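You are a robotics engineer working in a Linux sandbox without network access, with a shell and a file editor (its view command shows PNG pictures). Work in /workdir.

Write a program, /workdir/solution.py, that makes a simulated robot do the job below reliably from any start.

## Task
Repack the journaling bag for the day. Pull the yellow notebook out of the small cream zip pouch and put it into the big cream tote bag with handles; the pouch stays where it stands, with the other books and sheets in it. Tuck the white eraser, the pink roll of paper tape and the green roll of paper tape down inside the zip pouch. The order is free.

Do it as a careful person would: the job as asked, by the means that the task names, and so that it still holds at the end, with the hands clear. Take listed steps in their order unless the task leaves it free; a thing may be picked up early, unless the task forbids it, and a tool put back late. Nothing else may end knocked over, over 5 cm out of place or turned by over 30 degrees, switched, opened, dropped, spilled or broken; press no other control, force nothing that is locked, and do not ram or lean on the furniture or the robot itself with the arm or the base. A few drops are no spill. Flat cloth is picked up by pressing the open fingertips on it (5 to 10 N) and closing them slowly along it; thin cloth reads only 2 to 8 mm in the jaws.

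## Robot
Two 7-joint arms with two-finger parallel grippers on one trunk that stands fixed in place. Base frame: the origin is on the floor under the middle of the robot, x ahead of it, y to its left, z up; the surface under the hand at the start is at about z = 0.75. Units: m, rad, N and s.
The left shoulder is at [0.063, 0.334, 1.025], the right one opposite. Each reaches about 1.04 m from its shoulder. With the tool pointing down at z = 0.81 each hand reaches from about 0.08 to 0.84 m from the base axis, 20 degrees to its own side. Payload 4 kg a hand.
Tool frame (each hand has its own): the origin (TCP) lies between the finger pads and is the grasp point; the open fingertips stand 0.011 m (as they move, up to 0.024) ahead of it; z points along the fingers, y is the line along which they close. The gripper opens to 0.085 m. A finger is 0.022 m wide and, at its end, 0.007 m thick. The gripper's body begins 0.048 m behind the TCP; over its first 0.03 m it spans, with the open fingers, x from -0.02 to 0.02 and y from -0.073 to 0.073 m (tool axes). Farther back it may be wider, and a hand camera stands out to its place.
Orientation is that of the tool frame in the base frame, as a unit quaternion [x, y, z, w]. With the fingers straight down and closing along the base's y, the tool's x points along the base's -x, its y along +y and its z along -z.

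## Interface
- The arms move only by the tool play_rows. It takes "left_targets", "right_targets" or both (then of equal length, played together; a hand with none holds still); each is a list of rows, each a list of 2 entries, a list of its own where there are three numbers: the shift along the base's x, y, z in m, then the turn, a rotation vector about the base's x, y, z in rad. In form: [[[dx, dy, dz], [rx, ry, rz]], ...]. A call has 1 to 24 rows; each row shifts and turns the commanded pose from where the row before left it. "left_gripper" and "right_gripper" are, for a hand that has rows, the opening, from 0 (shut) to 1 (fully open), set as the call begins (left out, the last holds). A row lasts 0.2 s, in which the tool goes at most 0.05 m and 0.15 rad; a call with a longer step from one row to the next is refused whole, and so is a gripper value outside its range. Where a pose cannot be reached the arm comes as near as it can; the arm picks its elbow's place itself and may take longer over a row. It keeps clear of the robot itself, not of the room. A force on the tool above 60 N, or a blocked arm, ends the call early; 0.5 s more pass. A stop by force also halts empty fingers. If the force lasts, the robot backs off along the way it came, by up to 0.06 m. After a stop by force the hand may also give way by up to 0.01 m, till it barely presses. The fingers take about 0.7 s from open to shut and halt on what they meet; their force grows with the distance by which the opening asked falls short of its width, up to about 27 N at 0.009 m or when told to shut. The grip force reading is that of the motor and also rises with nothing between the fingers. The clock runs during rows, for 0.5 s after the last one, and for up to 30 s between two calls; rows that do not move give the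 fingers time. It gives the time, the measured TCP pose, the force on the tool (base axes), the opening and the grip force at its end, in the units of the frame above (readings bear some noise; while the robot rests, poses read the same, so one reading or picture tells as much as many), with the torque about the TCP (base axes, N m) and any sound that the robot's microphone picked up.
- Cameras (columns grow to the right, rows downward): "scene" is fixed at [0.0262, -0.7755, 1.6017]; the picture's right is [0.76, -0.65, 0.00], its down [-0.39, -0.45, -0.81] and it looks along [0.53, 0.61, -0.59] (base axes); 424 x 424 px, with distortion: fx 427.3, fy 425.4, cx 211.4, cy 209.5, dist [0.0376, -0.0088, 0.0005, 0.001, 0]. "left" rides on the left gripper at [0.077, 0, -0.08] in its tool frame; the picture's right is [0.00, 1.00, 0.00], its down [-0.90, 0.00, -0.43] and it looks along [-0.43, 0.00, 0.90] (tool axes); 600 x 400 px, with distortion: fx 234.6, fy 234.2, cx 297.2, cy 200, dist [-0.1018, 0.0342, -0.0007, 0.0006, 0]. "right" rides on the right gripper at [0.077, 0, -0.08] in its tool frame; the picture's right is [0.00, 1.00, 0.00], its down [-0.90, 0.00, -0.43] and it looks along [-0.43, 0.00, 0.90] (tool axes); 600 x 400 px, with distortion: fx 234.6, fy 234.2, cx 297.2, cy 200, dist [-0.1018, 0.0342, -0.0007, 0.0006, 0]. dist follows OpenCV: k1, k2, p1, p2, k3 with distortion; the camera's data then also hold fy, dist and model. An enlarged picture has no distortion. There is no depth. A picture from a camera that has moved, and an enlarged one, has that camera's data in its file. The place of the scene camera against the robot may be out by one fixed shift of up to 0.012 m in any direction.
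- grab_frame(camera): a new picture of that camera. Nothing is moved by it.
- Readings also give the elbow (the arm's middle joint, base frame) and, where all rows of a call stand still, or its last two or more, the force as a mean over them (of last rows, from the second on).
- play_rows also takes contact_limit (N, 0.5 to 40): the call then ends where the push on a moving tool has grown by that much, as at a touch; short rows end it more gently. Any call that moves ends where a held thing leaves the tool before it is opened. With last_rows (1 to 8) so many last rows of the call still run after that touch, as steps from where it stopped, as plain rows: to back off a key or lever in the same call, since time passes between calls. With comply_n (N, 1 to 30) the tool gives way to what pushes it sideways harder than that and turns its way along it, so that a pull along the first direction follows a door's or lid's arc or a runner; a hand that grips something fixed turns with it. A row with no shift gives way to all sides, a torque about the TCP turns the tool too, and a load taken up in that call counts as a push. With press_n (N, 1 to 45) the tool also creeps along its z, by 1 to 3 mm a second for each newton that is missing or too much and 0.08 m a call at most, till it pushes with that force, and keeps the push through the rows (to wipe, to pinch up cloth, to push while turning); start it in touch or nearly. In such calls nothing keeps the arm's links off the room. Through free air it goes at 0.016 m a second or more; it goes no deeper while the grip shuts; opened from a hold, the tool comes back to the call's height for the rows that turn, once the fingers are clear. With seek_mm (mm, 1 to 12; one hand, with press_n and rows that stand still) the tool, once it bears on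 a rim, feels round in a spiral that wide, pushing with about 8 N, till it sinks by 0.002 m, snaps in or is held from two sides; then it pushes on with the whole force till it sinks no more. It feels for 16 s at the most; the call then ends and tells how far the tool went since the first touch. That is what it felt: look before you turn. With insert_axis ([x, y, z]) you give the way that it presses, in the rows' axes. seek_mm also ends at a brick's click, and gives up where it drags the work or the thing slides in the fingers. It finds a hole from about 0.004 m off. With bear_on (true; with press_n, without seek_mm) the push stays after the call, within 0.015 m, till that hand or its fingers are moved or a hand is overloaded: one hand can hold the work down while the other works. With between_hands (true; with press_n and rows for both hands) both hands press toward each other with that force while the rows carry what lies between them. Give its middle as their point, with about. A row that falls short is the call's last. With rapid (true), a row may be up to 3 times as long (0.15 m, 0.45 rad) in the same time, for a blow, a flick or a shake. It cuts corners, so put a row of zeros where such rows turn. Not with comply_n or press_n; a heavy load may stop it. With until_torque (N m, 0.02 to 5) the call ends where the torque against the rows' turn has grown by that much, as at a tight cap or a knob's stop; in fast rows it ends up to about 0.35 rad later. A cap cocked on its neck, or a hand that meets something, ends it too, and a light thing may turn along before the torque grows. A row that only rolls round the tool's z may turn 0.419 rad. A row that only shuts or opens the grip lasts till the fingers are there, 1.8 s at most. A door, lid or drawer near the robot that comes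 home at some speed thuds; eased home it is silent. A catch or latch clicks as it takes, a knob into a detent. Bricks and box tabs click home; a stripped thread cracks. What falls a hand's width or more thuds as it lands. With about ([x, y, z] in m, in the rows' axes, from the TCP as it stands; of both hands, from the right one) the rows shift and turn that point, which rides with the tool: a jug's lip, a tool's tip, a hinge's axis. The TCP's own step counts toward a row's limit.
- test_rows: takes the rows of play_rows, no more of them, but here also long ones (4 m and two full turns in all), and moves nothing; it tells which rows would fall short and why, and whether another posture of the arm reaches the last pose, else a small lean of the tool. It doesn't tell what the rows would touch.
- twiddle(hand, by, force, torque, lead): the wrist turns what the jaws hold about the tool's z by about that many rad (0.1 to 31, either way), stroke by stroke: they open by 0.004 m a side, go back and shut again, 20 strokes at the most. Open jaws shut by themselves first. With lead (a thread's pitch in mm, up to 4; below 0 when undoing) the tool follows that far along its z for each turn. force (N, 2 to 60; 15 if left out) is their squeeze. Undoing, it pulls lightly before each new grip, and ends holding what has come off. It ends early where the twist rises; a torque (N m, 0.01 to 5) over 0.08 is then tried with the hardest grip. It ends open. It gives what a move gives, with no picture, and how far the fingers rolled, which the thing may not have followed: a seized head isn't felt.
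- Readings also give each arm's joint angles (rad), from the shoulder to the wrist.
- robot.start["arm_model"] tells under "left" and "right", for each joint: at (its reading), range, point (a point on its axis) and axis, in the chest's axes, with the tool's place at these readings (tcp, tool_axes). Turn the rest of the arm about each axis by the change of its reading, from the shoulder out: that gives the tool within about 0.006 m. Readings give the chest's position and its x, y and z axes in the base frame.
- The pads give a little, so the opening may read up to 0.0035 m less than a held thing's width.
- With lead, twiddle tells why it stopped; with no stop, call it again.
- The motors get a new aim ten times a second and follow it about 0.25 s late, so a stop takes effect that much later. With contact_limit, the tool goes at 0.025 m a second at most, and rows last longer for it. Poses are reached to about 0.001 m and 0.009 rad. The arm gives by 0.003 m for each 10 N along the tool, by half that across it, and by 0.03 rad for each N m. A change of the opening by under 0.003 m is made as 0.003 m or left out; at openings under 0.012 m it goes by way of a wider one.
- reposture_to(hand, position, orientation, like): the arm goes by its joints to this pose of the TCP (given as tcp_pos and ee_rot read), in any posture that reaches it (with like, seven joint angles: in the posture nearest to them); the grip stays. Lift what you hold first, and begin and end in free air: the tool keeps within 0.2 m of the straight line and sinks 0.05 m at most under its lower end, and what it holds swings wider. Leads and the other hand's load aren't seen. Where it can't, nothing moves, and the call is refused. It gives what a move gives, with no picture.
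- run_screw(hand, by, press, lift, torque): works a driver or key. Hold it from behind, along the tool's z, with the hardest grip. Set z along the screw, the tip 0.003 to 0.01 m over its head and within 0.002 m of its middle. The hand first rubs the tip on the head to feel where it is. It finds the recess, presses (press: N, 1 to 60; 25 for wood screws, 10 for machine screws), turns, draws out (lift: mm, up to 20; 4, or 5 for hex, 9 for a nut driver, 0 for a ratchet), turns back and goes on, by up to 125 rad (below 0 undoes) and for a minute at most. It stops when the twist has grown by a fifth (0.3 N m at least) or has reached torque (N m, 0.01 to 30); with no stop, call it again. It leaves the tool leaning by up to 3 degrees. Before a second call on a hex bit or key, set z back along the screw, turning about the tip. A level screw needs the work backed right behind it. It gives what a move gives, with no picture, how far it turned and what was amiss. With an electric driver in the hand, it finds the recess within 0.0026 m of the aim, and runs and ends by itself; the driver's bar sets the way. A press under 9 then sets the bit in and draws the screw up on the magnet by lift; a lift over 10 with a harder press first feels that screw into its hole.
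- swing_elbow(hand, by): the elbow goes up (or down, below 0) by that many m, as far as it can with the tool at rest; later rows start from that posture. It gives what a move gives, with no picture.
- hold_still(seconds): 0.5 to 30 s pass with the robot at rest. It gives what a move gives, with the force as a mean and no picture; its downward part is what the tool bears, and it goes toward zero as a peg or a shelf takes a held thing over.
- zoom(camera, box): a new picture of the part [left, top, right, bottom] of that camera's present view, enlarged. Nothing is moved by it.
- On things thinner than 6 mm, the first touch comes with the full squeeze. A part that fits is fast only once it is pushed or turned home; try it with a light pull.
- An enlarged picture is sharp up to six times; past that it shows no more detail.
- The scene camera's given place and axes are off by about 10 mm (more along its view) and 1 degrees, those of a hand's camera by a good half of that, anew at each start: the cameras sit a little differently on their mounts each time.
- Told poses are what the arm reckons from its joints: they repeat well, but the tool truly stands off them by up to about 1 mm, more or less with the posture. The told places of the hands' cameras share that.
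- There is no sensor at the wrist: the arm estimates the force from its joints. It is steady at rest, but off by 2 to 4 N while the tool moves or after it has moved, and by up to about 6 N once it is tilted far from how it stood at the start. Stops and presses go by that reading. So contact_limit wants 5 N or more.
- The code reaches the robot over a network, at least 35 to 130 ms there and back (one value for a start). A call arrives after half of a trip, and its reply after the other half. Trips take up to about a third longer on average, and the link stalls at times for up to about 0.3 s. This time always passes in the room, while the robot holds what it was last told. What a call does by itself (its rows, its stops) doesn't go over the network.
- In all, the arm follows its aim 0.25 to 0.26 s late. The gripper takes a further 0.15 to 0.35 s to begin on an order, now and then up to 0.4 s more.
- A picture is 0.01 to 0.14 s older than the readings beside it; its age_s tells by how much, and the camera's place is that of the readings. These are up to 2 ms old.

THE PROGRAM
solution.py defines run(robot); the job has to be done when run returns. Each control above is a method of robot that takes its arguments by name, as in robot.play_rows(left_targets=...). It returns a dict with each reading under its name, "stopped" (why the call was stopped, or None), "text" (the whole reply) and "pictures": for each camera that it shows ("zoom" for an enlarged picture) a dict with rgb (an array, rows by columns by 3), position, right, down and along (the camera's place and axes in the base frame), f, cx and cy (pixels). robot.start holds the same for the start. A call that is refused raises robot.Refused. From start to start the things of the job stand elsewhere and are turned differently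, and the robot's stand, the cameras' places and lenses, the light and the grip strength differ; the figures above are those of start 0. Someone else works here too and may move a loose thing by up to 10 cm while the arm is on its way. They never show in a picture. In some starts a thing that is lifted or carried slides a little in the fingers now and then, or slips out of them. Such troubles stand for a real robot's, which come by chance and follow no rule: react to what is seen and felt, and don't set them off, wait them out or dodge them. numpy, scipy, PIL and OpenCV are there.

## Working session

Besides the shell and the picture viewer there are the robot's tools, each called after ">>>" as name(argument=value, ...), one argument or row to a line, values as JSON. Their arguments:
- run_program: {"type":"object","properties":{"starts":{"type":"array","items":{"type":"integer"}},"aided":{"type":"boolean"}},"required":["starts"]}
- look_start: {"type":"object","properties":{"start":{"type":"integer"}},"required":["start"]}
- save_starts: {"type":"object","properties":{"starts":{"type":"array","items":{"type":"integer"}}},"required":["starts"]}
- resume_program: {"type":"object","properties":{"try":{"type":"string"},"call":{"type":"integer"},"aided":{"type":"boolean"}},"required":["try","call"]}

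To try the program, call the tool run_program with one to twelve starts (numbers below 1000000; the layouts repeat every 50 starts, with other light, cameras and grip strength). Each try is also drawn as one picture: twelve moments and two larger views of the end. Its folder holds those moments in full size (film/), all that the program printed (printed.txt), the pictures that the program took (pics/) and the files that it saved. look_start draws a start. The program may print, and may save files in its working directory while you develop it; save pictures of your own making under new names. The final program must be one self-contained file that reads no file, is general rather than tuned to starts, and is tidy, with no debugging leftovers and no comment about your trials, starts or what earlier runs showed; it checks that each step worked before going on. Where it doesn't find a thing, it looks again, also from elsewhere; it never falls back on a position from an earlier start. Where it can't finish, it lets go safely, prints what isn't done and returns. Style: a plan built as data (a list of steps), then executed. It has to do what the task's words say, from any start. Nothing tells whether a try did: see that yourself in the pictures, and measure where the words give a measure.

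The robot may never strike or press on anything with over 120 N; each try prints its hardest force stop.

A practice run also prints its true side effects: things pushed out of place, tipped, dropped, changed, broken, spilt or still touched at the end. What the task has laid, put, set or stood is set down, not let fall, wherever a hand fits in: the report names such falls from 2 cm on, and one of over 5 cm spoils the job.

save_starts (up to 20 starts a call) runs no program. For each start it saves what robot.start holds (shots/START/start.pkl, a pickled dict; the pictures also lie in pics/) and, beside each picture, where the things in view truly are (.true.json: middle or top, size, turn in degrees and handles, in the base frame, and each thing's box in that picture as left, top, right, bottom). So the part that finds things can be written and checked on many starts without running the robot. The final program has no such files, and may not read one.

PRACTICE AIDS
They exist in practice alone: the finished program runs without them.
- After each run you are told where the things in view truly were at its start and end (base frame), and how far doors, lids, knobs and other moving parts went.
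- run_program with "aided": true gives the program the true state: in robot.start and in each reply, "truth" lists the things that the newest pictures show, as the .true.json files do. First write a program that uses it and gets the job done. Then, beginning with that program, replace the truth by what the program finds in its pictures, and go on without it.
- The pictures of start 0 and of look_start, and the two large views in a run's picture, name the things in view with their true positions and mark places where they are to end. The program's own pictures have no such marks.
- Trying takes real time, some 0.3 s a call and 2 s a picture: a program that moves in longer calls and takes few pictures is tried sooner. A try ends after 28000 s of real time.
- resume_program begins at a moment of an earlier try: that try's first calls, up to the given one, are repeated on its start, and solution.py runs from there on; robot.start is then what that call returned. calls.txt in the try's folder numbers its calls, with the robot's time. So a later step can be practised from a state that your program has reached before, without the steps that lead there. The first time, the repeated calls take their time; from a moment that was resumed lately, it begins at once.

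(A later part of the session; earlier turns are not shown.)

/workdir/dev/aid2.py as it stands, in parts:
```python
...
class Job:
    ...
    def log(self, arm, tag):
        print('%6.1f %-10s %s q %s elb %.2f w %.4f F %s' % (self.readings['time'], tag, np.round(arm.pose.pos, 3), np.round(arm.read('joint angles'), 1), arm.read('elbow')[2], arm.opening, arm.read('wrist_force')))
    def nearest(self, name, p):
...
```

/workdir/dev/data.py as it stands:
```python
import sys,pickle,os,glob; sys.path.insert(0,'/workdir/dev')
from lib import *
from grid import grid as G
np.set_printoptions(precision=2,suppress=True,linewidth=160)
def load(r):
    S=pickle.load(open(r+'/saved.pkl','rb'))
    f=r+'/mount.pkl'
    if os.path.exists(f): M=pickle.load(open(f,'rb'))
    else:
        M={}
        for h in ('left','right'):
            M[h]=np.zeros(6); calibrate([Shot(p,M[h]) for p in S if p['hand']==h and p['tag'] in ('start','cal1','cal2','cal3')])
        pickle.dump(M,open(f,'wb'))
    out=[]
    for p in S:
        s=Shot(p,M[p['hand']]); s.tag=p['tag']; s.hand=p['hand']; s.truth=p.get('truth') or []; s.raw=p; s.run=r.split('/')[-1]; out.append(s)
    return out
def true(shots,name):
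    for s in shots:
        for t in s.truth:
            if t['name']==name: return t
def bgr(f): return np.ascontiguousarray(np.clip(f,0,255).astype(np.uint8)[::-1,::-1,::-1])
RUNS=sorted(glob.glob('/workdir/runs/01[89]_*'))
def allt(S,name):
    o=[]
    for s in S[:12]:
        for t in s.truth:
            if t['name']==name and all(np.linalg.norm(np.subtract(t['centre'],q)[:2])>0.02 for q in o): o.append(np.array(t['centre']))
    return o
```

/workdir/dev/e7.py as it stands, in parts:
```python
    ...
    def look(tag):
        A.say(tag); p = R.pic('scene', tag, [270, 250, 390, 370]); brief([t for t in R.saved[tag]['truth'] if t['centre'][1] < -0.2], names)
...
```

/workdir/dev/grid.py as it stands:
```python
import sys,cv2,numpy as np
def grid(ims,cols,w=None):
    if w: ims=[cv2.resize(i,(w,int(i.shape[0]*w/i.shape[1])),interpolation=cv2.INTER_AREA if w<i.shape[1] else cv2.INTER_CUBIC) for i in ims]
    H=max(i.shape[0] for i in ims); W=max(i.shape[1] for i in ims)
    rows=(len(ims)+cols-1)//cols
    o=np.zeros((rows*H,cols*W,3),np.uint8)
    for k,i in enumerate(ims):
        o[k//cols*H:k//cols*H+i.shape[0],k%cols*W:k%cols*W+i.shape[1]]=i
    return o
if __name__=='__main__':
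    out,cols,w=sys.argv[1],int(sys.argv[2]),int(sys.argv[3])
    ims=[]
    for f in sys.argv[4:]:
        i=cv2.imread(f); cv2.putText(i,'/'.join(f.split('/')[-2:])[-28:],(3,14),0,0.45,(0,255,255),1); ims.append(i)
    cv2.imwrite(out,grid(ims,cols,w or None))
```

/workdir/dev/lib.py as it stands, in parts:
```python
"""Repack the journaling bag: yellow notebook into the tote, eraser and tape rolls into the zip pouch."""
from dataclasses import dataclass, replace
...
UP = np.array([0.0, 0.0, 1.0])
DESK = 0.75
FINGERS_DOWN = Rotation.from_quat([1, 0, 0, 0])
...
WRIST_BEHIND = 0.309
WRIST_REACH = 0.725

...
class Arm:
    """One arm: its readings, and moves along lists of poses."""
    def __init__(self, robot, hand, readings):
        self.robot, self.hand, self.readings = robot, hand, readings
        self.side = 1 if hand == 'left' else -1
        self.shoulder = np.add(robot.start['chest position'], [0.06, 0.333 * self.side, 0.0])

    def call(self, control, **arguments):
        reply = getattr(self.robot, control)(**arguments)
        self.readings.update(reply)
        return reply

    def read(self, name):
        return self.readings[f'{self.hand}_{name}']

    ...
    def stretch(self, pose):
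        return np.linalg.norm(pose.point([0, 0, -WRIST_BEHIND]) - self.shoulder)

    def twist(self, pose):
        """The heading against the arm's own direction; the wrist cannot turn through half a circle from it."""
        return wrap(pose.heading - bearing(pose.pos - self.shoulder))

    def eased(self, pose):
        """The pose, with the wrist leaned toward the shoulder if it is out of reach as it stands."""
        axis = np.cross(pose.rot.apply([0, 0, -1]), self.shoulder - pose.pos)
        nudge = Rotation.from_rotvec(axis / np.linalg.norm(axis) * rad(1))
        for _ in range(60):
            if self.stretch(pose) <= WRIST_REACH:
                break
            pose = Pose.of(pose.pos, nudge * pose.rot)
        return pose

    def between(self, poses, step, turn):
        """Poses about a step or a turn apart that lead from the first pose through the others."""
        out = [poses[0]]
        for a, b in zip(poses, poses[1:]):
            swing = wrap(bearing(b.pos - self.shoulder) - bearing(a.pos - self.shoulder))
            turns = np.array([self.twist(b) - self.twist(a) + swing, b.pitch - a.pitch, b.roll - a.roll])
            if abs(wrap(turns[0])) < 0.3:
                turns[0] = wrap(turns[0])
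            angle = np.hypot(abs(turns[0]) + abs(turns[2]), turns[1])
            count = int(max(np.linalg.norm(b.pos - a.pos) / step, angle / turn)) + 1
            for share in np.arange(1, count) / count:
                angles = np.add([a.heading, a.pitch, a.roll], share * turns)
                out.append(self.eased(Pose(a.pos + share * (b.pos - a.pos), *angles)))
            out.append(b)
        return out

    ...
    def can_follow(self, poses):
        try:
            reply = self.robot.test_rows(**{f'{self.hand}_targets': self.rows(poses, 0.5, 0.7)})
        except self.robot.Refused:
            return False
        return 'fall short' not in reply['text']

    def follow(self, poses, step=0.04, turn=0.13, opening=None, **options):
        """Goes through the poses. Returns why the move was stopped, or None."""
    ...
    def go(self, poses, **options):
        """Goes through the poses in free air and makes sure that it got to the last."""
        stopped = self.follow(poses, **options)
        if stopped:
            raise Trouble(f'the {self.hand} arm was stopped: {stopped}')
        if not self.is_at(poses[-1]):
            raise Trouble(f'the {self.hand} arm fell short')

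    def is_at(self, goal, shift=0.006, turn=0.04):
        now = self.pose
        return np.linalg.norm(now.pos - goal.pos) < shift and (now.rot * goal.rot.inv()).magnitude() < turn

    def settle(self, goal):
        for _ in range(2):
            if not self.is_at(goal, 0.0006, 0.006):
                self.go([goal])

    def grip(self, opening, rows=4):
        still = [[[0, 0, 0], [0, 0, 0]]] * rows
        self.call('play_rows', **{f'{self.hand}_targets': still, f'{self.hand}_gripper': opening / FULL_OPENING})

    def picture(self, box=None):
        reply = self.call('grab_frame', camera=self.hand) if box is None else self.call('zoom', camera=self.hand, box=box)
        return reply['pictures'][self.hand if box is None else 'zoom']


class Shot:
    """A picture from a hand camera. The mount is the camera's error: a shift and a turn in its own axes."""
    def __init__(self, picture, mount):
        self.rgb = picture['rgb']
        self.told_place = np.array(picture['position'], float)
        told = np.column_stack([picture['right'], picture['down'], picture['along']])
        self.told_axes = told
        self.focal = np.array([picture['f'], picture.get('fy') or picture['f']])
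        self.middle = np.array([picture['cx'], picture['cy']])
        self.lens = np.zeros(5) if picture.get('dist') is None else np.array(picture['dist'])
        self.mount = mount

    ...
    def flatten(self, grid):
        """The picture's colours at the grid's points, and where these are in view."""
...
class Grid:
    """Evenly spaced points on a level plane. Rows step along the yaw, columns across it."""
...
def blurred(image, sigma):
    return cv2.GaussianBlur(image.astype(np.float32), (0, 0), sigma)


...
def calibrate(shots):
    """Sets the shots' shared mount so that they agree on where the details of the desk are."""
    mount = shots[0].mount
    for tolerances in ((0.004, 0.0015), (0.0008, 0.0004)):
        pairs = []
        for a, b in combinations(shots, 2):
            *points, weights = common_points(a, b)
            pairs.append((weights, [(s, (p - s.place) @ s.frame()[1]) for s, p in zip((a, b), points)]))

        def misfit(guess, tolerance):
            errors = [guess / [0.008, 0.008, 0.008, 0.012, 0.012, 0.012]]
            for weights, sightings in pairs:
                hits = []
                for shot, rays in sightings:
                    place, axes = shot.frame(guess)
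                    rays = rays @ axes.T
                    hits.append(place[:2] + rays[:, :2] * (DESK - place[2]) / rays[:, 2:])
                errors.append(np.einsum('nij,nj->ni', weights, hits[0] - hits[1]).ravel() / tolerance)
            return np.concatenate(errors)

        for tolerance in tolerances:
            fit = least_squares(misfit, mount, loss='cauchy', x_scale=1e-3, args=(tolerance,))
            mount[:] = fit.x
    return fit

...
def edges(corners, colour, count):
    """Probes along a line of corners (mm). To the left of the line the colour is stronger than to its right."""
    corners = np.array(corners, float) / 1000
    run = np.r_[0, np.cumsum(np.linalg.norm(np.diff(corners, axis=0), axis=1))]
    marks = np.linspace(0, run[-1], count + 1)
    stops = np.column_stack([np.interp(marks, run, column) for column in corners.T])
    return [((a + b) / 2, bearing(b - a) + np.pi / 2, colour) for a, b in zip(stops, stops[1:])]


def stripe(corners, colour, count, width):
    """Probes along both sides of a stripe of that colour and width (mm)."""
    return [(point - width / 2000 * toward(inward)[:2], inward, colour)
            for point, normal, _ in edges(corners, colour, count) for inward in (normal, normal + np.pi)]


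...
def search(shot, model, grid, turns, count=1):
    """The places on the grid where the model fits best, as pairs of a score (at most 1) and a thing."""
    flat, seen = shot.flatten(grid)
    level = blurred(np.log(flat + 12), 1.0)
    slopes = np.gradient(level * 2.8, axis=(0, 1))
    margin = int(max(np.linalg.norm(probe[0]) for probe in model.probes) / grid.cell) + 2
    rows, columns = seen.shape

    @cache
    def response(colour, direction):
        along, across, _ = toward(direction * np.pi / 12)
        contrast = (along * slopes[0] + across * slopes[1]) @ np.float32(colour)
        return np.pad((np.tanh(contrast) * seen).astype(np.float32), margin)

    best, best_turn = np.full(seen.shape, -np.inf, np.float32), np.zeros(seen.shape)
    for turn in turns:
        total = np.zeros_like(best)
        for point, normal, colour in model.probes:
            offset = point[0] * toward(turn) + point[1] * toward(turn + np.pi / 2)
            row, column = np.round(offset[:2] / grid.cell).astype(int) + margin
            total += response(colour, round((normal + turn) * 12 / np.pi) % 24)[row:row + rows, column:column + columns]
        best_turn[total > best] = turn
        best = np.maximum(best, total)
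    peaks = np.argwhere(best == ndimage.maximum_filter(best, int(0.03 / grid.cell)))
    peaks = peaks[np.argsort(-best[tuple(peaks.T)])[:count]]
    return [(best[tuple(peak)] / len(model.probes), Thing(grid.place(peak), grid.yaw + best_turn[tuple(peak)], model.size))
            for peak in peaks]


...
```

```bash
cd /workdir/dev; cat > head.py <<'E'
"""Repack the journaling bag: yellow notebook into the tote, eraser and tape rolls into the zip pouch."""
from dataclasses import dataclass, replace
from functools import cache
from itertools import combinations, product

import cv2
import numpy as np
from scipy import ndimage
from scipy.optimize import least_squares
from scipy.spatial.transform import Rotation

rad = np.radians
UP = np.array([0.0, 0.0, 1.0])
DESK = 0.75

FINGERS_DOWN = Rotation.from_quat([1, 0, 0, 0])
CAMERA = np.array([0.077, 0.0, -0.08])
CAMERA_TILT = rad(25.5)
FULL_OPENING = 0.085
TIP_AHEAD = 0.024
TIP_HALF_WIDTH = 0.011
WRIST = np.array([0.0, 0.0, -0.309])
NEAREST_WRIST, FARTHEST_WRIST = 0.28, 0.725
# Spheres that cover a hand: x, y, z in the tool frame, and radius.
HAND = np.array([[0, 0.035, 0.005, 0.018], [0, -0.035, 0.005, 0.018], [0, 0.048, -0.05, 0.025], [0, -0.048, -0.05, 0.025],
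                 [0, 0, -0.1, 0.045], [0, 0, -0.16, 0.045], [0, 0, -0.23, 0.05], [0, 0, -0.31, 0.06],
                 [0.077, 0, -0.085, 0.03], [0.06, 0, -0.17, 0.045]])


class Trouble(Exception):
    """A step did not work out."""


# ---------------------------------------------------------------- geometry

def wrap(angle, period=2 * np.pi):
    return (angle + period / 2) % period - period / 2


def toward(angle):
    return np.array([np.cos(angle), np.sin(angle), 0.0])


def bearing(vector):
    return np.arctan2(vector[1], vector[0])


def raised_to(place, z):
    return np.array([place[0], place[1], z])


@dataclass(eq=False)
class Pose:
    """A tool pose. The camera is on the side of the heading, and a positive pitch leans the fingers that way."""
    pos: np.ndarray
    heading: float = 0.0
    pitch: float = 0.0
    roll: float = 0.0

    @classmethod
    def of(cls, pos, rot):
        heading, nod, roll = (rot * FINGERS_DOWN.inv()).as_euler('ZYX')
        return cls(np.array(pos, float), heading, -nod, roll)

    @classmethod
    def putting(cls, tool_point, place, *angles):
        """The pose with these angles that brings a point of the tool frame to a place."""
        return cls(place - cls(np.zeros(3), *angles).point(tool_point), *angles)

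    @property
    def rot(self):
        return Rotation.from_euler('ZYX', [self.heading, -self.pitch, self.roll]) * FINGERS_DOWN

    def point(self, tool_point):
        return self.pos + self.rot.apply(tool_point)

    def local(self, place):
        return self.rot.inv().apply(place - self.pos)

    def moved(self, shift):
        return replace(self, pos=self.pos + shift)

    def at_height(self, z):
        return replace(self, pos=raised_to(self.pos, z))


@dataclass(eq=False)
class Thing:
    """An upright box: the middle of its top, the direction of its length, and its size."""
    top: np.ndarray
    yaw: float
    size: np.ndarray

    @property
    def along(self):
        return toward(self.yaw)

    @property
    def across(self):
        return toward(self.yaw + np.pi / 2)

    def distance(self, points):
        d = points - self.top
        outside = np.stack([abs(d @ self.along) - self.size[0] / 2, abs(d @ self.across) - self.size[1] / 2, d[..., 2]])
        return np.linalg.norm(np.maximum(outside, 0), axis=0)


def clearance(pose, things, spheres=HAND):
    centres = pose.point(spheres[:, :3])
    return min(((thing.distance(centres) - spheres[:, 3]).min() for thing in things), default=1.0)


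E
python - <<'E'
s=open('arm.py').read()
s="# ---------------------------------------------------------------- arms\n\n"+s
s=s.replace("""        self.shoulder = np.add(robot.start['chest position'], [0.06, 0.333 * self.side, 0.0])
""","""        self.shoulder = np.add(robot.start['chest position'], [0.06, 0.333 * self.side, 0.0])
        self.mount = np.zeros(6)
        self.rest = Pose(np.array([0.35, 0.48 * self.side, 1.2]), 0.4 * self.side, rad(15))
""")
s=s.replace("pose.point([0, 0, -WRIST_BEHIND])","pose.point(WRIST)").replace("WRIST_REACH","FARTHEST_WRIST")
a=s.index("    def eased("); b=s.index("    def between(")
s=s[:a]+'''    def eased(self, pose, pivot=(0, 0, 0)):
        """The pose, leaned about a point of the tool toward the shoulder if it is out of reach as it stands."""
        place = pose.point(pivot)
        axis = np.cross(pose.point(WRIST) - place, self.shoulder - place)
        nudge = Rotation.from_rotvec(axis / np.linalg.norm(axis) * rad(1))
        for _ in range(60):
            if self.stretch(pose) <= FARTHEST_WRIST:
                break
            rot = nudge * pose.rot
            pose = Pose.of(place - rot.apply(pivot), rot)
        return pose

    def view(self, place, rise):
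        """A pose from which the camera looks down on a place, as nearly from above as the arm reaches."""
        heading = bearing(place - self.shoulder)
        for lean in np.linspace(0, 1, 21):
            spot = place + UP * rise - toward(heading) * 0.2 * lean ** 3
            pose = Pose.putting(CAMERA, spot, heading, CAMERA_TILT + rad(40) * min(1, 1.4 * lean))
            if self.stretch(pose) < FARTHEST_WRIST - 0.02:
                break
        return pose

'''+s[b:]
a=s.index("    def picture(")
s=s[:a]+'''    def look(self):
        self.call('hold_still', seconds=0.5)
        return Shot(self.call('grab_frame', camera=self.hand)['pictures'][self.hand], self.mount)


'''
open('arm.py','w').write(s)
s=open('cam.py').read()
s="# ---------------------------------------------------------------- cameras\n\n"+s.lstrip('\n')
s=s.replace("""        told = np.column_stack([picture['right'], picture['down'], picture['along']])
        self.told_axes = told
""","""        self.told_axes = np.column_stack([picture['right'], picture['down'], picture['along']])
""")
s=s.replace("""            fit = least_squares(misfit, mount, loss='cauchy', x_scale=1e-3, args=(tolerance,))
            mount[:] = fit.x
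    return fit""","""            mount[:] = least_squares(misfit, mount, loss='cauchy', x_scale=1e-3, args=(tolerance,)).x""")
s=s.rstrip('\n')+'\n\n\n'
open('cam.py','w').write(s)
E
cat > find.py <<'E'
# ---------------------------------------------------------------- finding things

BRIGHTER = (1.0, 1.0, 1.0)
REDDER = (8.0, -8.0, 0.0)
LESS_RED = (-8.0, 8.0, 0.0)
YELLOWER = (3.0, 3.0, -6.0)
# Tape colours, as the logarithms of red over green and of green over blue.
TINTS = {'pink': (0.2, 0.02), 'green': (-0.11, 0.08), 'yellow': (0.1, 0.28)}


def edges(corners, colour, count):
    """Probes along a line of corners (mm). To the left of the line the colour is stronger than to its right."""
    corners = np.array(corners, float) / 1000
    run = np.r_[0, np.cumsum(np.linalg.norm(np.diff(corners, axis=0), axis=1))]
    marks = np.linspace(0, run[-1], count + 1)
    stops = np.column_stack([np.interp(marks, run, column) for column in corners.T])
    return [((a + b) / 2, bearing(b - a) + np.pi / 2, colour) for a, b in zip(stops, stops[1:])]


def stripe(corners, colour, count, width):
    """Probes along both sides of a stripe of that colour and width (mm)."""
    return [(point - width / 2000 * toward(inward)[:2], inward, colour)
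            for point, normal, _ in edges(corners, colour, count) for inward in (normal, normal + np.pi)]


def ring(radius, colour, count, width):
    return stripe([radius * toward(angle)[:2] for angle in np.linspace(0, 2 * np.pi, 8 * count)], colour, count, width)


def rectangle(u0, u1, v0, v1, colour, along, across):
    corners = [(u0, v0), (u1, v0), (u1, v1), (u0, v1), (u0, v0)]
    return [probe for i, count in enumerate([along, across] * 2) for probe in edges(corners[i:i + 2], colour, count)]


@dataclass(eq=False)
class Model:
    """What a thing's top looks like: its edges, the turn after which it looks the same, and the score it must reach."""
    name: str
    size: np.ndarray
    probes: list
    period: float
    least: float
    tint: str = None

    @property
    def level(self):
        return DESK + self.size[2]


POUCH_RIM = [(-95, 7.5), (-75, 18.5), (-60, 24), (-40, 27.5), (-5, 30), (35, 33), (55, 30), (65, 26), (87, 3),
             (55, -23.5), (35, -32.5), (15, -36.5), (-5, -37), (-25, -35), (-45, -29.5), (-65, -20.5), (-95, -1)]
PINK_ROLL = Model('pink roll', np.array([0.042, 0.042, 0.015]), ring(18, BRIGHTER, 24, 6), 0, 0.52, 'pink')
GREEN_ROLL = replace(PINK_ROLL, name='green roll', tint='green')
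ERASER = Model('eraser', np.array([0.062, 0.022, 0.012]), rectangle(-31, 31, -11, 11, BRIGHTER, 10, 6), np.pi, 0.7)
POUCH = Model('pouch', np.array([0.21, 0.07, 0.125]), stripe(POUCH_RIM, BRIGHTER, 32, 5.5), 2 * np.pi, 0.5)
NOTEBOOK = Model('yellow notebook', np.array([0.152, 0.0132, 0.115]), rectangle(-76, 76, -6.6, 6.6, YELLOWER, 16, 3), np.pi, 0.45)
# The tote is found by the red planner with a strap that stands in it.
PLANNER = Model('tote', np.array([0.184, 0.036, 0.136]),
                rectangle(-13, 13, -14, 14, REDDER, 0, 6) + stripe([(-90, 0), (90, 0)], REDDER, 8, 36)
                + rectangle(-85, -15, -14, 14, LESS_RED, 4, 0) + rectangle(15, 85, -14, 14, LESS_RED, 4, 0)
                + rectangle(-86, 86, -13, 13, BRIGHTER, 0, 3), np.pi, 0.42)


def search(shot, model, grid, turns, count=1):
    """The places on the grid where the model fits best, as pairs of a score (at most 1) and a thing."""
    flat, seen = shot.flatten(grid)
    slopes = np.gradient(blurred(np.log(flat + 12), 1.0) * 2.8, axis=(0, 1))
    margin = int(max(np.linalg.norm(probe[0]) for probe in model.probes) / grid.cell) + 2
    rows, columns = seen.shape

    @cache
    def response(colour, direction):
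        along, across, _ = toward(direction * np.pi / 12)
        contrast = (along * slopes[0] + across * slopes[1]) @ np.float32(colour)
        return np.pad((np.tanh(contrast) * seen).astype(np.float32), margin)

    best, best_turn = np.full(seen.shape, -np.inf, np.float32), np.zeros(seen.shape)
    for turn in turns:
        total = np.zeros_like(best)
        for point, normal, colour in model.probes:
            offset = point[0] * toward(turn) + point[1] * toward(turn + np.pi / 2)
            row, column = np.round(offset[:2] / grid.cell).astype(int) + margin
            total += response(colour, round((normal + turn) * 12 / np.pi) % 24)[row:row + rows, column:column + columns]
        best_turn[total > best] = turn
        best = np.maximum(best, total)
    peaks = np.argwhere(best == ndimage.maximum_filter(best, int(0.03 / grid.cell)))
    peaks = peaks[np.argsort(-best[tuple(peaks.T)])[:count]]
    return [(best[tuple(peak)] / len(model.probes), Thing(grid.place(peak), grid.yaw + best_turn[tuple(peak)], model.size))
            for peak in peaks]


def tint_of(shot, roll):
    grid = Grid(roll.top, 0, 0.044, 0.044, 0.001)
    on_tape = abs(np.linalg.norm(grid.points - roll.top, axis=-1) - 0.0185) < 0.0015
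    tint = -np.diff(np.log(np.median(shot.flatten(grid)[0][on_tape], axis=0) + 8))
    return min(TINTS, key=lambda name: np.linalg.norm(tint - TINTS[name]))


def scan(shot, model, middle, extent):
    """All good fits of the model, at any turn, in a square of the desk."""
    cell = 0.0025 if model.size[0] > 0.1 else 0.002
    turns = np.arange(0, model.period + 1e-6, 2.5 * cell / model.size[0])
    fits = search(shot, model, Grid(raised_to(middle, model.level), 0, extent, extent, cell), turns, 5)
    return [(score, thing) for score, thing in fits
            if score > model.least and (model.tint is None or tint_of(shot, thing) == model.tint)]


def refine(shot, model, thing, cell=0.0006):
    """Fits the model finely where it is expected. Returns None if it does not fit there."""
    grid = Grid(raised_to(thing.top, model.level), thing.yaw, *(model.size[:2] + 0.025), cell)
    turns = np.arange(-10, 11) * cell / model.size[0] if model.period else [0]
    score, thing = search(shot, model, grid, turns)[0]
    return thing if score > model.least else None


def locate(shot, model, near, cell=0.0006):
    """The thing in a close view, found up to a hand's width from where it was. Returns None if it is not there."""
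    fits = (refine(shot, model, thing, cell) for _, thing in scan(shot, model, near.top, 0.26 + model.size[0]))
    return next(filter(None, fits), None)


def slot_in(shot, pouch, shift):
    """The middle of the gap between the two books that stay in the pouch, at a shift along it."""
    grid = Grid(raised_to(pouch.top + pouch.along * shift, BOOK_TOPS), pouch.yaw, 0.07, 0.05, 0.0004)
    blue = np.median(shot.flatten(grid)[0][..., 2], axis=0)
    slope = ndimage.gaussian_filter1d(np.log(blue + 5), 1.5, order=1)
    offsets = (np.arange(len(blue)) - grid.half[1]) * grid.cell
    left = offsets[np.argmax(slope * (abs(offsets - 0.0095) < 0.0075))]
    right = offsets[np.argmin(slope * (abs(offsets + 0.0065) < 0.0075))]
    return Thing(grid.middle + pouch.across * (left + right) / 2, pouch.yaw, np.array([0.14, left - right, BOOK_TOPS - DESK]))


class Clutter:
    """Where things lie on the desk: the places that look unlike bare wood in every shot."""

    def __init__(self, shots, loose):
        self.grid = Grid([0.65, 0, DESK + 0.01], 0, 1.1, 2.0, 0.004)
        self.taken = np.ones(self.grid.points.shape[:2], bool)
        for shot in shots:
            flat, seen = shot.flatten(self.grid)
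            level = np.log(flat + 8)
            tint = level[..., 0] - level[..., 2]
            contrast = np.sqrt(blurred((level - blurred(level, 2.5)) ** 2, 2).mean(-1))
            self.taken &= ~seen | (abs(tint - np.median(tint[seen])) > 0.3) | (contrast > 0.09)
        for thing in loose:
            self.taken &= thing.distance(self.grid.points) > 0.016

    def share(self, points):
        """The share of these points that have something lying under them."""
        index = (np.reshape(points, (-1, 3)) - self.grid.middle)[:, :2] / self.grid.cell + self.grid.half
        return ndimage.map_coordinates(self.taken.astype(float), index.T, order=0, cval=1).mean()


E
sed -i 's/^DESK = 0.75$/DESK = 0.75\nBOOK_TOPS = DESK + 0.105/' head.py
cat head.py arm.py cam.py find.py > lib.py
cat > t19.py <<'E'
from data import *
import time
for r in RUNS:
    S=load(r); V=[s for s in S if s.tag in ('start','cal1','cal2','cal3')]; l=r[-8:]; t0=time.time()
    for m,name in [(PINK_ROLL,'washi tape roll'),(GREEN_ROLL,'washi tape roll'),(ERASER,'eraser'),(POUCH,'canvas zip pouch'),(PLANNER,'canvas tote bag')]:
        fits=[f for s in V for f in scan(s,m,s.place+[0.1,0,0],1.2)]
        if not fits: l+=' | %s NONE'%m.name; continue
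        sc,th=max(fits,key=lambda f:f[0]); e=min([(th.top-t)[:2] for t in allt(S,name)],key=np.linalg.norm)*1e3
        other=max([f[0] for f in fits if np.linalg.norm(f[1].top-th.top)>0.03],default=0)
        l+=' | %s %.2f/%.2f %s'%(m.name[:5],sc,other,e.round())
    print(l,'%.0fs'%(time.time()-t0))
    p=Thing(np.array(true(S,'canvas zip pouch')['centre']),0,POUCH.size)
    for s in S:
        if s.tag=='slot_full':
            q=locate(s,POUCH,p,0.001); print('     slot',[(round((sl.top-p.top)@toward(rad(82.4))*1e3,1),round(sl.size[1]*1e3,1)) for sh in (-0.032,0.018) for sl in [slot_in(s,q,sh)]])
        if s.tag in ('hover roll_full','hover eraser_full'):
            for m in (PINK_ROLL,GREEN_ROLL,ERASER):
                q=locate(s,m,Thing(s.place,0,None))
                if q: t=min([t for t in s.truth if t['name'][:3] in ('was','era')],key=lambda t:np.linalg.norm(q.top-t['centre'])); print('     ',s.tag,m.name,((q.top-t['centre'])*1e3)[:2],round(np.degrees(wrap(q.yaw-rad(t['yaw']),np.pi)),1))
E
python t19.py
```

```text
Still running in the background as job /tmp/bash_jobs.1000/2afd5816e889 (pid 3549).
```

```bash
cd /workdir/dev; cat > job.py <<'E'
# ---------------------------------------------------------------- the job

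PICK_PITCH = rad(50)
SLOT_SHIFTS = {PINK_ROLL: -0.032, GREEN_ROLL: 0.018, ERASER: -0.007}
# The notebook's way into the tote: its lower edge across the gap, that edge's height over the desk, and its least lean.
INTO_TOTE = [(-0.012, 0.215, 28), (-0.007, 0.12, 25), (-0.003, 0.09, 23), (0.001, 0.03, 20), (0, 0.015, 20)]


@dataclass(eq=False)
class Grasp:
    """A way to take a thing. Its lead, in the tool frame, is the edge that goes first into the bag."""
    model: Model
    arm: Arm
    pose: Pose
    width: float
    lead: np.ndarray
    side: int = 1
    cost: float = 0.0


def side_grasps(model, arm, item):
    """Slanted grasps that leave the far part of a flat item free."""
    if model.period:
        ways = [(item.yaw + quarter * np.pi / 2, *np.roll(item.size[:2], quarter)) for quarter in range(4)]
    else:
        ways = [(heading, *item.size[:2]) for heading in rad(np.arange(0, 360, 15))]
    for heading, length, width in ways:
        inset = length / 2 - min(0.016, length / 4) if model.period else 0
        pose = Pose(raised_to(item.top - toward(heading) * (0.0126 + inset), DESK + 0.024), heading, PICK_PITCH)
        lead = pose.local(raised_to(item.top + toward(heading) * length / 2, DESK))
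        yield Grasp(model, arm, pose, width, lead, cost=0.25 * (width > length))


def at_slot(grasp, slot, across, height, tilt):
    """The pose that holds an item on edge with its lead at the slot, tilted back by some degrees."""
    heading = slot.yaw + grasp.side * np.pi / 2
    place = slot.top + toward(heading) * across + UP * height
    return Pose.putting(grasp.lead, place, heading, PICK_PITCH + rad(tilt - 90))


def book_grasp(arm, book, pitch):
    """A pinch on the strip by which the notebook stands above its neighbours."""
    along = toward(wrap(book.yaw, np.pi))
    corner = book.top - UP * 0.0085 - along * (0.011 - 0.008 * min(1, pitch / rad(15)))
    pose = Pose.putting([-TIP_HALF_WIDTH, 0, TIP_AHEAD], corner, bearing(along), pitch)
    return Grasp(NOTEBOOK, arm, pose, book.size[1], pose.local(raised_to(book.top, DESK)), cost=(pitch / rad(20)) ** 2)


def way_into_tote(grasp, planner):
    """Poses that slide the held notebook down in front of the tote's books, and its last lean. None if out of reach."""
    arm = grasp.arm
    inward = toward(wrap(planner.yaw - np.pi / 2, np.pi))
    heading = bearing(inward) - arm.side * np.pi / 2
    way = []
    for across, height, least in INTO_TOTE:
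        place = raised_to(planner.top + inward * (across - 0.054) - toward(heading) * 0.008, DESK + height)
        for lean in rad(np.arange(least, 50)):
            rot = Rotation.from_euler('ZXY', [heading, arm.side * lean, -grasp.pose.pitch]) * FINGERS_DOWN
            pose = Pose.of(place - rot.apply(grasp.lead), rot)
            if arm.stretch(pose) < FARTHEST_WRIST:
                break
        else:
            return None
        way.append(pose)
    return way, lean


class Job:
    def __init__(self, robot):
        self.robot = robot
        readings = dict(robot.start)
        self.arms = [Arm(robot, hand, readings) for hand in ('left', 'right')]
        self.arm = self.arms[0]
        self.places = {}
        self.clutter = None
        self.held = None

    # Moving about

    @property
    def bags(self):
        pouch, planner = self.places[POUCH], self.places[PLANNER]
        inward = toward(wrap(planner.yaw - np.pi / 2, np.pi))
        tote = Thing(raised_to(planner.top - inward * 0.045, DESK + 0.21), planner.yaw, np.array([0.28, 0.27, 0.21]))
        return [replace(pouch, top=pouch.top + UP * 0.005), tote]

    def route(self, arm, start, goal):
        """Up, across and down to the goal, as low as clears the bags."""
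        spheres = np.vstack([HAND, [*self.held.lead, 0.02]]) if self.held else HAND
        for height in (0.93, 0.97, 1.01, 1.05, 1.1):
            way = [arm.eased(pose.at_height(max(height, pose.pos[2]))) for pose in (start, goal)]
            if min(clearance(pose, self.bags, spheres) for pose in arm.between(way, 0.04, 0.2)) > 0.035:
                break
        return way + [goal]

    def travel(self, goal, **options):
        self.arm.go(self.route(self.arm, self.arm.pose, goal), **options)

    def use(self, arm):
        if arm is not self.arm:
            self.travel(self.arm.rest)
            self.arm = arm

    # Looking

    def survey_shots(self, arm):
        y = arm.side * 0.32
        poses = [Pose(np.array([0.45, y, 1.12]), np.sign(arm.read('joint angles')[6]) * np.pi / 2),
                 Pose(np.array([0.5, y, 1.2]), 0, rad(28)),
                 Pose(np.array([0.66, 0.8 * y, 1.17]), -0.2 * arm.side, rad(48))]
        shots = []
        for pose in poses:
            arm.go([pose])
            shots.append(arm.look())
        arm.go([arm.rest])
        return shots

    def note(self, models, shots):
        for model in models:
            fits = [fit for shot in shots for fit in scan(shot, model, shot.place + [0.1, 0, 0], 1.2)]
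            if fits:
                self.places[model] = max(fits, key=lambda fit: fit[0])[1]

    def survey(self):
        shots = []
        for arm in self.arms:
            own = [Shot(self.robot.start['pictures'][arm.hand], arm.mount), *self.survey_shots(arm)]
            calibrate(own)
            shots += own
        self.note([POUCH, PLANNER, *SLOT_SHIFTS], shots)
        self.clutter = Clutter(shots, [self.places[model] for model in SLOT_SHIFTS if model in self.places])
        for model in (POUCH, PLANNER):
            if model not in self.places:
                raise Trouble(f'the {model.name} is not in sight')

    def sight(self, model, shot, cell=0.001):
        thing = locate(shot, model, self.places[model], cell)
        if thing is None:
            raise Trouble(f'the {model.name} is not where it was')
        self.places[model] = thing
        return thing

    def look_into_tote(self):
        planner = self.places[PLANNER]
        self.travel(self.arm.view(planner.top - [0.07, 0, 0], 0.32), opening=FULL_OPENING)
        shot = self.arm.look()
        self.sight(PLANNER, shot)
        return shot

    def look_into_pouch(self):
        self.travel(self.arm.view(self.places[POUCH].top, 0.2), opening=FULL_OPENING)
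        shot = self.arm.look()
        self.sight(POUCH, shot)
        return shot

    # The notebook

    def choose_book_grasp(self, arms, book):
        options = []
        for arm, pitch in product(arms, rad(np.arange(0, 40, 5))):
            grasp = book_grasp(arm, book, pitch)
            way = way_into_tote(grasp, self.places[PLANNER])
            if way and arm.stretch(grasp.pose.moved(UP * 0.142)) < FARTHEST_WRIST:
                options.append(replace(grasp, cost=grasp.cost + ((way[1] - rad(20)) / rad(7)) ** 2))
        if not options:
            raise Trouble('no arm reaches both the pouch and the tote')
        return min(options, key=lambda grasp: grasp.cost)

    def pull_notebook(self, model):
        pouch = self.places[POUCH]
        guess = Thing(raised_to(pouch.top, model.level), pouch.yaw, model.size)
        self.use(self.choose_book_grasp(self.arms, guess).arm)
        self.look_into_tote()
        shot = self.look_into_pouch()
        book = refine(shot, model, self.places[POUCH], 0.0005)
        if book is None:
            raise Trouble('the yellow notebook is not in the pouch')
        self.places[model] = book
        arm, grasp = self.arm, self.choose_book_grasp([self.arm], book)
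        arm.go([grasp.pose.moved(UP * 0.06), grasp.pose.moved(UP * 0.02)], opening=0.024)
        arm.settle(grasp.pose.moved(UP * 0.02))
        arm.look()
        arm.follow([grasp.pose.moved(-UP * 0.006)], step=0.003, contact_limit=5)
        if arm.pose.pos[2] > grasp.pose.pos[2] + 0.003:
            raise Trouble('the fingers did not get down beside the notebook')
        arm.go([arm.pose.moved(UP * 0.001)])
        arm.grip(0)
        self.hold(grasp)
        start = arm.pose.moved(UP * 0.005 - toward(grasp.pose.heading) * 0.007)
        arm.go([start], step=0.004)
        arm.go([start.moved(UP * 0.04)], step=0.01)
        arm.go([start.moved(UP * 0.137)], step=0.025)
        self.check_hold()
        arm.look()

    def hold(self, grasp):
        self.held = replace(grasp, pose=self.arm.pose, lead=self.arm.pose.local(grasp.pose.point(grasp.lead)))
        self.check_hold()

    def check_hold(self):
        if not -0.005 < self.arm.opening - self.held.width < 0.004:
            raise Trouble(f'the {self.held.model.name} is not in the fingers')

    def stow_notebook(self, model):
        arm = self.arm
        way, _ = way_into_tote(self.held, self.places[PLANNER])
        above = arm.eased(arm.pose.moved(UP * 0.07 - toward(arm.pose.heading) * 0.03))
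        arm.go([above, way[0]], step=0.025, turn=0.1)
        self.check_hold()
        arm.look()
        arm.go(way[1:2], step=0.015)
        arm.follow(way[2:], step=0.005, contact_limit=12)
        self.check_hold()
        if arm.pose.point(self.held.lead)[2] > DESK + 0.03:
            raise Trouble('the notebook met something on its way down')
        arm.grip(0.026)
        self.held = None
        back = arm.pose.moved(arm.pose.rot.apply([0, 0, -0.03]))
        arm.follow([back], step=0.008)
        arm.go([back.moved([-0.06, 0, 0.15])], step=0.025, opening=FULL_OPENING)

    def confirm_notebook(self, model):
        shot = self.look_into_tote()
        planner = self.places[PLANNER]
        inward = toward(wrap(planner.yaw - np.pi / 2, np.pi))
        fits = scan(shot, model, planner.top - inward * 0.06, 0.24)
        if not any(-0.11 < (thing.top - planner.top) @ inward < -0.035 for _, thing in fits):
            raise Trouble('the yellow notebook does not show in the tote')

    # The small things

    def slot(self, model):
        pouch = self.places[POUCH]
        return replace(pouch, top=raised_to(pouch.top + pouch.along * SLOT_SHIFTS[model], BOOK_TOPS))

    def grasp_options(self, model):
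        slot, bags = self.slot(model), self.bags
        others = [self.places[other] for other in SLOT_SHIFTS if other is not model and other in self.places]
        under_hand = np.stack(np.meshgrid(np.linspace(-0.11, 0.025, 14), np.linspace(-0.06, 0.06, 13)), -1).reshape(-1, 2)
        for arm in self.arms:
            for grasp in side_grasps(model, arm, self.places[model]):
                pose = grasp.pose
                room = min(clearance(pose.moved(UP * rise), bags) for rise in (0, 0.05))
                if room < 0.008 or arm.stretch(pose) < NEAREST_WRIST or abs(arm.twist(pose)) > 2.7:
                    continue
                ground = pose.pos + under_hand @ [toward(pose.heading), toward(pose.heading + np.pi / 2)]
                cost = (grasp.cost + 0.5 * (arm is not self.arm) + 2 * self.clutter.share(ground)
                        + 10 * max(0, 0.05 - room) + 100 * max(0, 0.012 - clearance(pose, others))
                        + 5 * max(0, 0.4 - arm.stretch(pose)) + 0.3 * max(0, abs(arm.twist(pose)) - 1.6))
                for side in (1, -1):
                    option = replace(grasp, side=side)
                    goal = at_slot(option, slot, 0, 0.02, 25)
                    stretch = max(map(arm.stretch, [pose.moved(UP * 0.06), goal, at_slot(option, slot, 0, 0, 0)]))
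                    if stretch < FARTHEST_WRIST:
                        yield replace(option, cost=cost + 0.2 * abs(arm.twist(pose) - arm.twist(goal)) + 5 * max(0, stretch - 0.68))

    def choose_grasp(self, model):
        for grasp in sorted(self.grasp_options(model), key=lambda grasp: grasp.cost)[:15]:
            self.use(grasp.arm)
            arm = self.arm
            way = self.route(arm, arm.pose, grasp.pose) + self.route(arm, grasp.pose, at_slot(grasp, self.slot(model), 0, 0, 0))
            if arm.can_follow(way):
                return grasp
        raise Trouble(f'no arm can take the {model.name} to the pouch')

    def search_desk(self, model):
        self.places.pop(model, None)
        self.travel(self.arm.rest, opening=FULL_OPENING)
        self.note([model], [shot for arm in self.arms for shot in self.survey_shots(arm)])
        if model not in self.places:
            raise Trouble(f'the {model.name} is not in sight')

    def pick(self, model):
        if model not in self.places:
            self.search_desk(model)
        for _ in range(4):
            grasp, expected = self.choose_grasp(model), self.places[model]
            arm, hover = self.arm, grasp.pose.moved(UP * 0.06)
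            opening = min(grasp.width + 0.024, FULL_OPENING)
            if arm.is_at(hover, 0.04, 0.6):
                arm.go([hover], opening=opening)
            else:
                self.travel(hover, opening=opening)
            item = locate(arm.look(), model, expected)
            if item is None:
                self.search_desk(model)
                continue
            self.places[model] = item
            if np.linalg.norm(item.top - expected.top) < 0.012 and abs(wrap(item.yaw - expected.yaw, np.pi)) < 0.2:
                break
        else:
            raise Trouble(f'the {model.name} does not stay in its place')
        nearest = min(side_grasps(model, arm, item), key=lambda other: abs(wrap(other.pose.heading - hover.heading)))
        grasp = replace(nearest, side=grasp.side)
        arm.go([grasp.pose.moved(UP * 0.04), grasp.pose.moved(UP * 0.02)], step=0.02)
        arm.follow([grasp.pose], step=0.005, contact_limit=8)
        if arm.pose.pos[2] > grasp.pose.pos[2] + 0.004:
            raise Trouble(f'the fingers did not get down beside the {model.name}')
        arm.grip(grasp.width - 0.012)
        self.hold(grasp)
        arm.look()
        del self.places[model]

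    def tuck(self, model):
        arm, grasp = self.arm, self.held
        pouch = self.places[POUCH]
        view = Pose.putting(CAMERA, pouch.top + UP * 0.175, pouch.yaw + grasp.side * np.pi / 2)
        self.travel(arm.eased(view, CAMERA), step=0.03, turn=0.12)
        self.check_hold()
        shot = arm.look()
        slot = slot_in(shot, self.sight(POUCH, shot), SLOT_SHIFTS[model])
        arm.go([at_slot(grasp, slot, -0.002, 0.035, 25)], step=0.02, turn=0.1)
        middle = -model.size[2] / 2
        for offset in (0, 0.003, -0.003, 0.006, -0.006):
            over = at_slot(grasp, slot, offset - 0.002, 0.005, 25)
            arm.go([over], step=0.01)
            arm.settle(over)
            way = [(-0.002, -0.004, 25), (middle - 0.002, -0.004, 25), (middle - 0.002, -0.007, 8), (middle, -0.009, 0), (middle, -0.05, 0)]
            arm.follow([at_slot(grasp, slot, offset + across, *rest) for across, *rest in way], step=0.003, turn=0.06, contact_limit=5)
            self.check_hold()
            depth = BOOK_TOPS - arm.pose.point(grasp.lead)[2]
            self.inserted(slot, depth)
            if depth > 0.006:
                break
            arm.go([arm.pose.moved(UP * 0.012)], step=0.006)
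        else:
            raise Trouble(f'the {model.name} does not go in between the books')
        arm.grip(min(grasp.width + 0.01, FULL_OPENING))
        self.held = None
        arm.go([arm.pose.moved(UP * 0.05)], step=0.015)
        self.tucked = slot

    def inserted(self, slot, depth):
        pass

    def press_down(self, model):
        """Presses the shut fingertips down to the books' tops, so that nothing is left standing out of the gap."""
        arm, slot = self.arm, self.tucked
        heading, pitch = arm.pose.heading, arm.pose.pitch
        tip = [TIP_HALF_WIDTH, 0, TIP_AHEAD]
        down = Pose.putting(tip, slot.top + UP * 0.003, heading, pitch)
        arm.go([down.moved(UP * 0.05)], step=0.015, opening=0)
        arm.grip(0, 2)
        arm.follow([down], step=0.005, contact_limit=6)
        reached = arm.is_at(down, 0.004)
        arm.go([down.moved(UP * 0.06)], step=0.02)
        if not reached:
            raise Trouble(f'the {model.name} stands out of the pouch')

    def withdraw(self):
        self.look_into_pouch()
        self.travel(self.arm.rest)

    def let_go(self):
        arm = self.arm
        self.held = None
        arm.grip(min(arm.opening + 0.012, FULL_OPENING))
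        arm.follow([arm.eased(arm.pose.moved(UP * 0.06))], step=0.015)


@dataclass
class Step:
    aim: str
    actions: list
    things: tuple = ()


PLAN = [
    Step('find the bags', [Job.survey]),
    Step('move the yellow notebook into the tote', [Job.pull_notebook, Job.stow_notebook, Job.confirm_notebook], (NOTEBOOK,)),
    *[Step(f'tuck the {model.name} into the pouch', [Job.pick, Job.tuck, Job.press_down], (model,)) for model in SLOT_SHIFTS],
    Step('bring the hands clear', [Job.withdraw]),
]


def run(robot):
    job = Job(robot)
    for step in PLAN:
        for attempt in range(3):
            try:
                for action in step.actions:
                    action(job, *step.things)
                break
            except (Trouble, robot.Refused) as trouble:
                print(f'{step.aim}: {trouble}')
                job.let_go()
        else:
            print(f'NOT DONE: {step.aim}')
E
cat /tmp/bash_jobs.1000/2afd5816e889/stdout
```

```text
8_start0 | pink  0.99/0.00 [1. 1.] | green 0.97/0.00 [2. 3.] | erase 1.00/0.85 [-1. -2.] | pouch 0.79/0.00 [-1.  1.] | tote NONE 40s
     slot [(np.float64(0.7), np.float64(14.4)), (np.float64(1.1), np.float64(14.0))]
      hover roll_full pink roll [-0.67 -0.09] -70.0
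     slot [(np.float64(2.4), np.float64(15.2)), (np.float64(2.6), np.float64(14.8))]
      hover roll_full green roll [1.06 0.21] 22.0
     slot [(np.float64(2.2), np.float64(14.8)), (np.float64(2.4), np.float64(15.2))]
      hover eraser_full eraser [-1.18 -0.04] -1.8
     slot [(np.float64(2.3), np.float64(18.0)), (np.float64(1.9), np.float64(16.8))]
_start11 | pink  0.86/0.00 [-3. -1.] | green 0.82/0.00 [-3. -2.] | erase 0.94/0.85 [-0. -1.] | pouch 0.67/0.00 [-1. -6.] | tote NONE 40s
     slot [(np.float64(1.9), np.float64(15.2)), (np.float64(1.9), np.float64(15.2))]
      hover roll_full pink roll [ 0.07 -0.23] 39.0
      hover roll_full green roll [-0.13 -0.63] 46.0
     slot [(np.float64(1.1), np.float64(12.4)), (np.float64(2.6), np.float64(14.8))]
      hover roll_full green roll [ 0.85 -0.56] 46.0
     slot [(np.float64(1.4), np.float64(13.2)), (np.float64(1.2), np.float64(12.8))]
      hover eraser_full eraser [-0.53  0.4 ] 0.3
     slot [(np.float64(1.0), np.float64(12.4)), (np.float64(1.0), np.float64(12.4))]
_start35 | pink  0.98/0.00 [ 1. -0.] | green 0.78/0.00 [3. 1.] | erase 0.98/0.89 [-2. -2.] | pouch 0.77/0.00 [ 8. -7.] | tote 0.48/0.43 [8. 4.] 36s
     slot [(np.float64(1.6), np.float64(13.6)), (np.float64(1.8), np.float64(14.0))]
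      hover roll_full pink roll [ 0.38 -0.58] -36.0
     slot [(np.float64(3.0), np.float64(14.8)), (np.float64(2.9), np.float64(14.8))]
8_start4 | pink  0.92/0.00 [-2. -1.] | green 0.96/0.00 [-2.  0.] | erase 0.96/0.87 [-1. -3.] | pouch 0.79/0.00 [ 2. -5.] | tote 0.45/0.00 [2. 5.] 39s
     slot [(np.float64(1.6), np.float64(14.8)), (np.float64(1.9), np.float64(14.4))]
      hover roll_full pink roll [-1.17 -0.44] 69.0
     slot [(np.float64(1.6), np.float64(15.2)), (np.float64(2.2), np.float64(15.6))]
start101 | pink  0.91/0.00 [-1.  3.] | green 0.96/0.00 [-1.  2.] | erase 0.96/0.87 [-1. -2.] | pouch 0.78/0.00 [0. 0.] | tote 0.58/0.00 [3. 9.] 43s
start102 | pink  0.85/0.00 [-3.  0.] | green 0.87/0.00 [-2. -2.] | erase 0.99/0.76 [-2. -2.] | pouch 0.85/0.00 [-2. -1.] | tote 0.57/0.00 [4. 5.] 45s
start107 | pink  0.91/0.00 [-2.  1.] | green 0.87/0.00 [0. 1.] | erase 0.98/0.87 [-1. -1.] | pouch 0.71/0.00 [0. 2.] | tote 0.63/0.00 [1. 5.] 41s
start108 | pink  0.94/0.00 [ 1. -1.] | green 0.93/0.00 [ 1. -1.] | erase 0.98/0.89 [1. 4.] | pouch 0.81/0.00 [ 2. -0.] | tote 0.61/0.00 [5. 6.] 37s
start109 | pink  0.91/0.00 [-0. -1.] | green 0.89/0.00 [-1. -2.] | erase 0.97/0.78 [-2. -2.] | pouch 0.73/0.00 [ 3. -2.] | tote 0.56/0.00 [0. 4.] 35s
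start113 | pink  0.93/0.00 [-2. -1.] | green 0.89/0.00 [-2. -1.] | erase 0.97/0.86 [-1. -2.] | pouch 0.72/0.00 [ 3. -1.] | tote 0.64/0.00 [3. 7.] 33s
start115 | pink  0.98/0.00 [ 0. -1.] | green 0.95/0.00 [-0. -1.] | erase 0.98/0.82 [-0.  1.] | pouch 0.81/0.00 [ 1. -0.] | tote 0.66/0.00 [4. 4.] 37s
start131 | pink  0.96/0.00 [-2. -2.] | green 0.95/0.00 [-2. -2.] | erase 0.99/0.88 [-2. -1.] | pouch 0.77/0.00 [1. 0.] | tote 0.60/0.00 [1. 5.] 32s
start133 | pink  0.96/0.00 [0. 1.] | green 0.85/0.00 [2. 2.] | erase 0.99/0.87 [2. 1.] | pouch 0.82/0.00 [4. 2.] | tote 0.63/0.00 [6. 9.] 33s
start134 | pink  0.90/0.00 [-2.  1.] | green 0.90/0.00 [-2. -0.] | erase 0.99/0.91 [-3. -0.] | pouch 0.69/0.00 [-1. -0.] | tote 0.57/0.00 [3. 6.] 32s
start143 | pink  0.92/0.00 [-1. -2.] | green 0.97/0.00 [-0. -2.] | erase 0.99/0.91 [-0. -2.] | pouch 0.77/0.00 [ 2. -1.] | tote 0.66/0.00 [3. 5.] 34s
start147 | pink  0.94/0.00 [-2.  1.] | green 0.97/0.00 [0. 1.] | erase 0.98/0.88 [-1. -2.] | pouch 0.86/0.00 [ 2. -1.] | tote 0.61/0.00 [1. 8.] 37s
```

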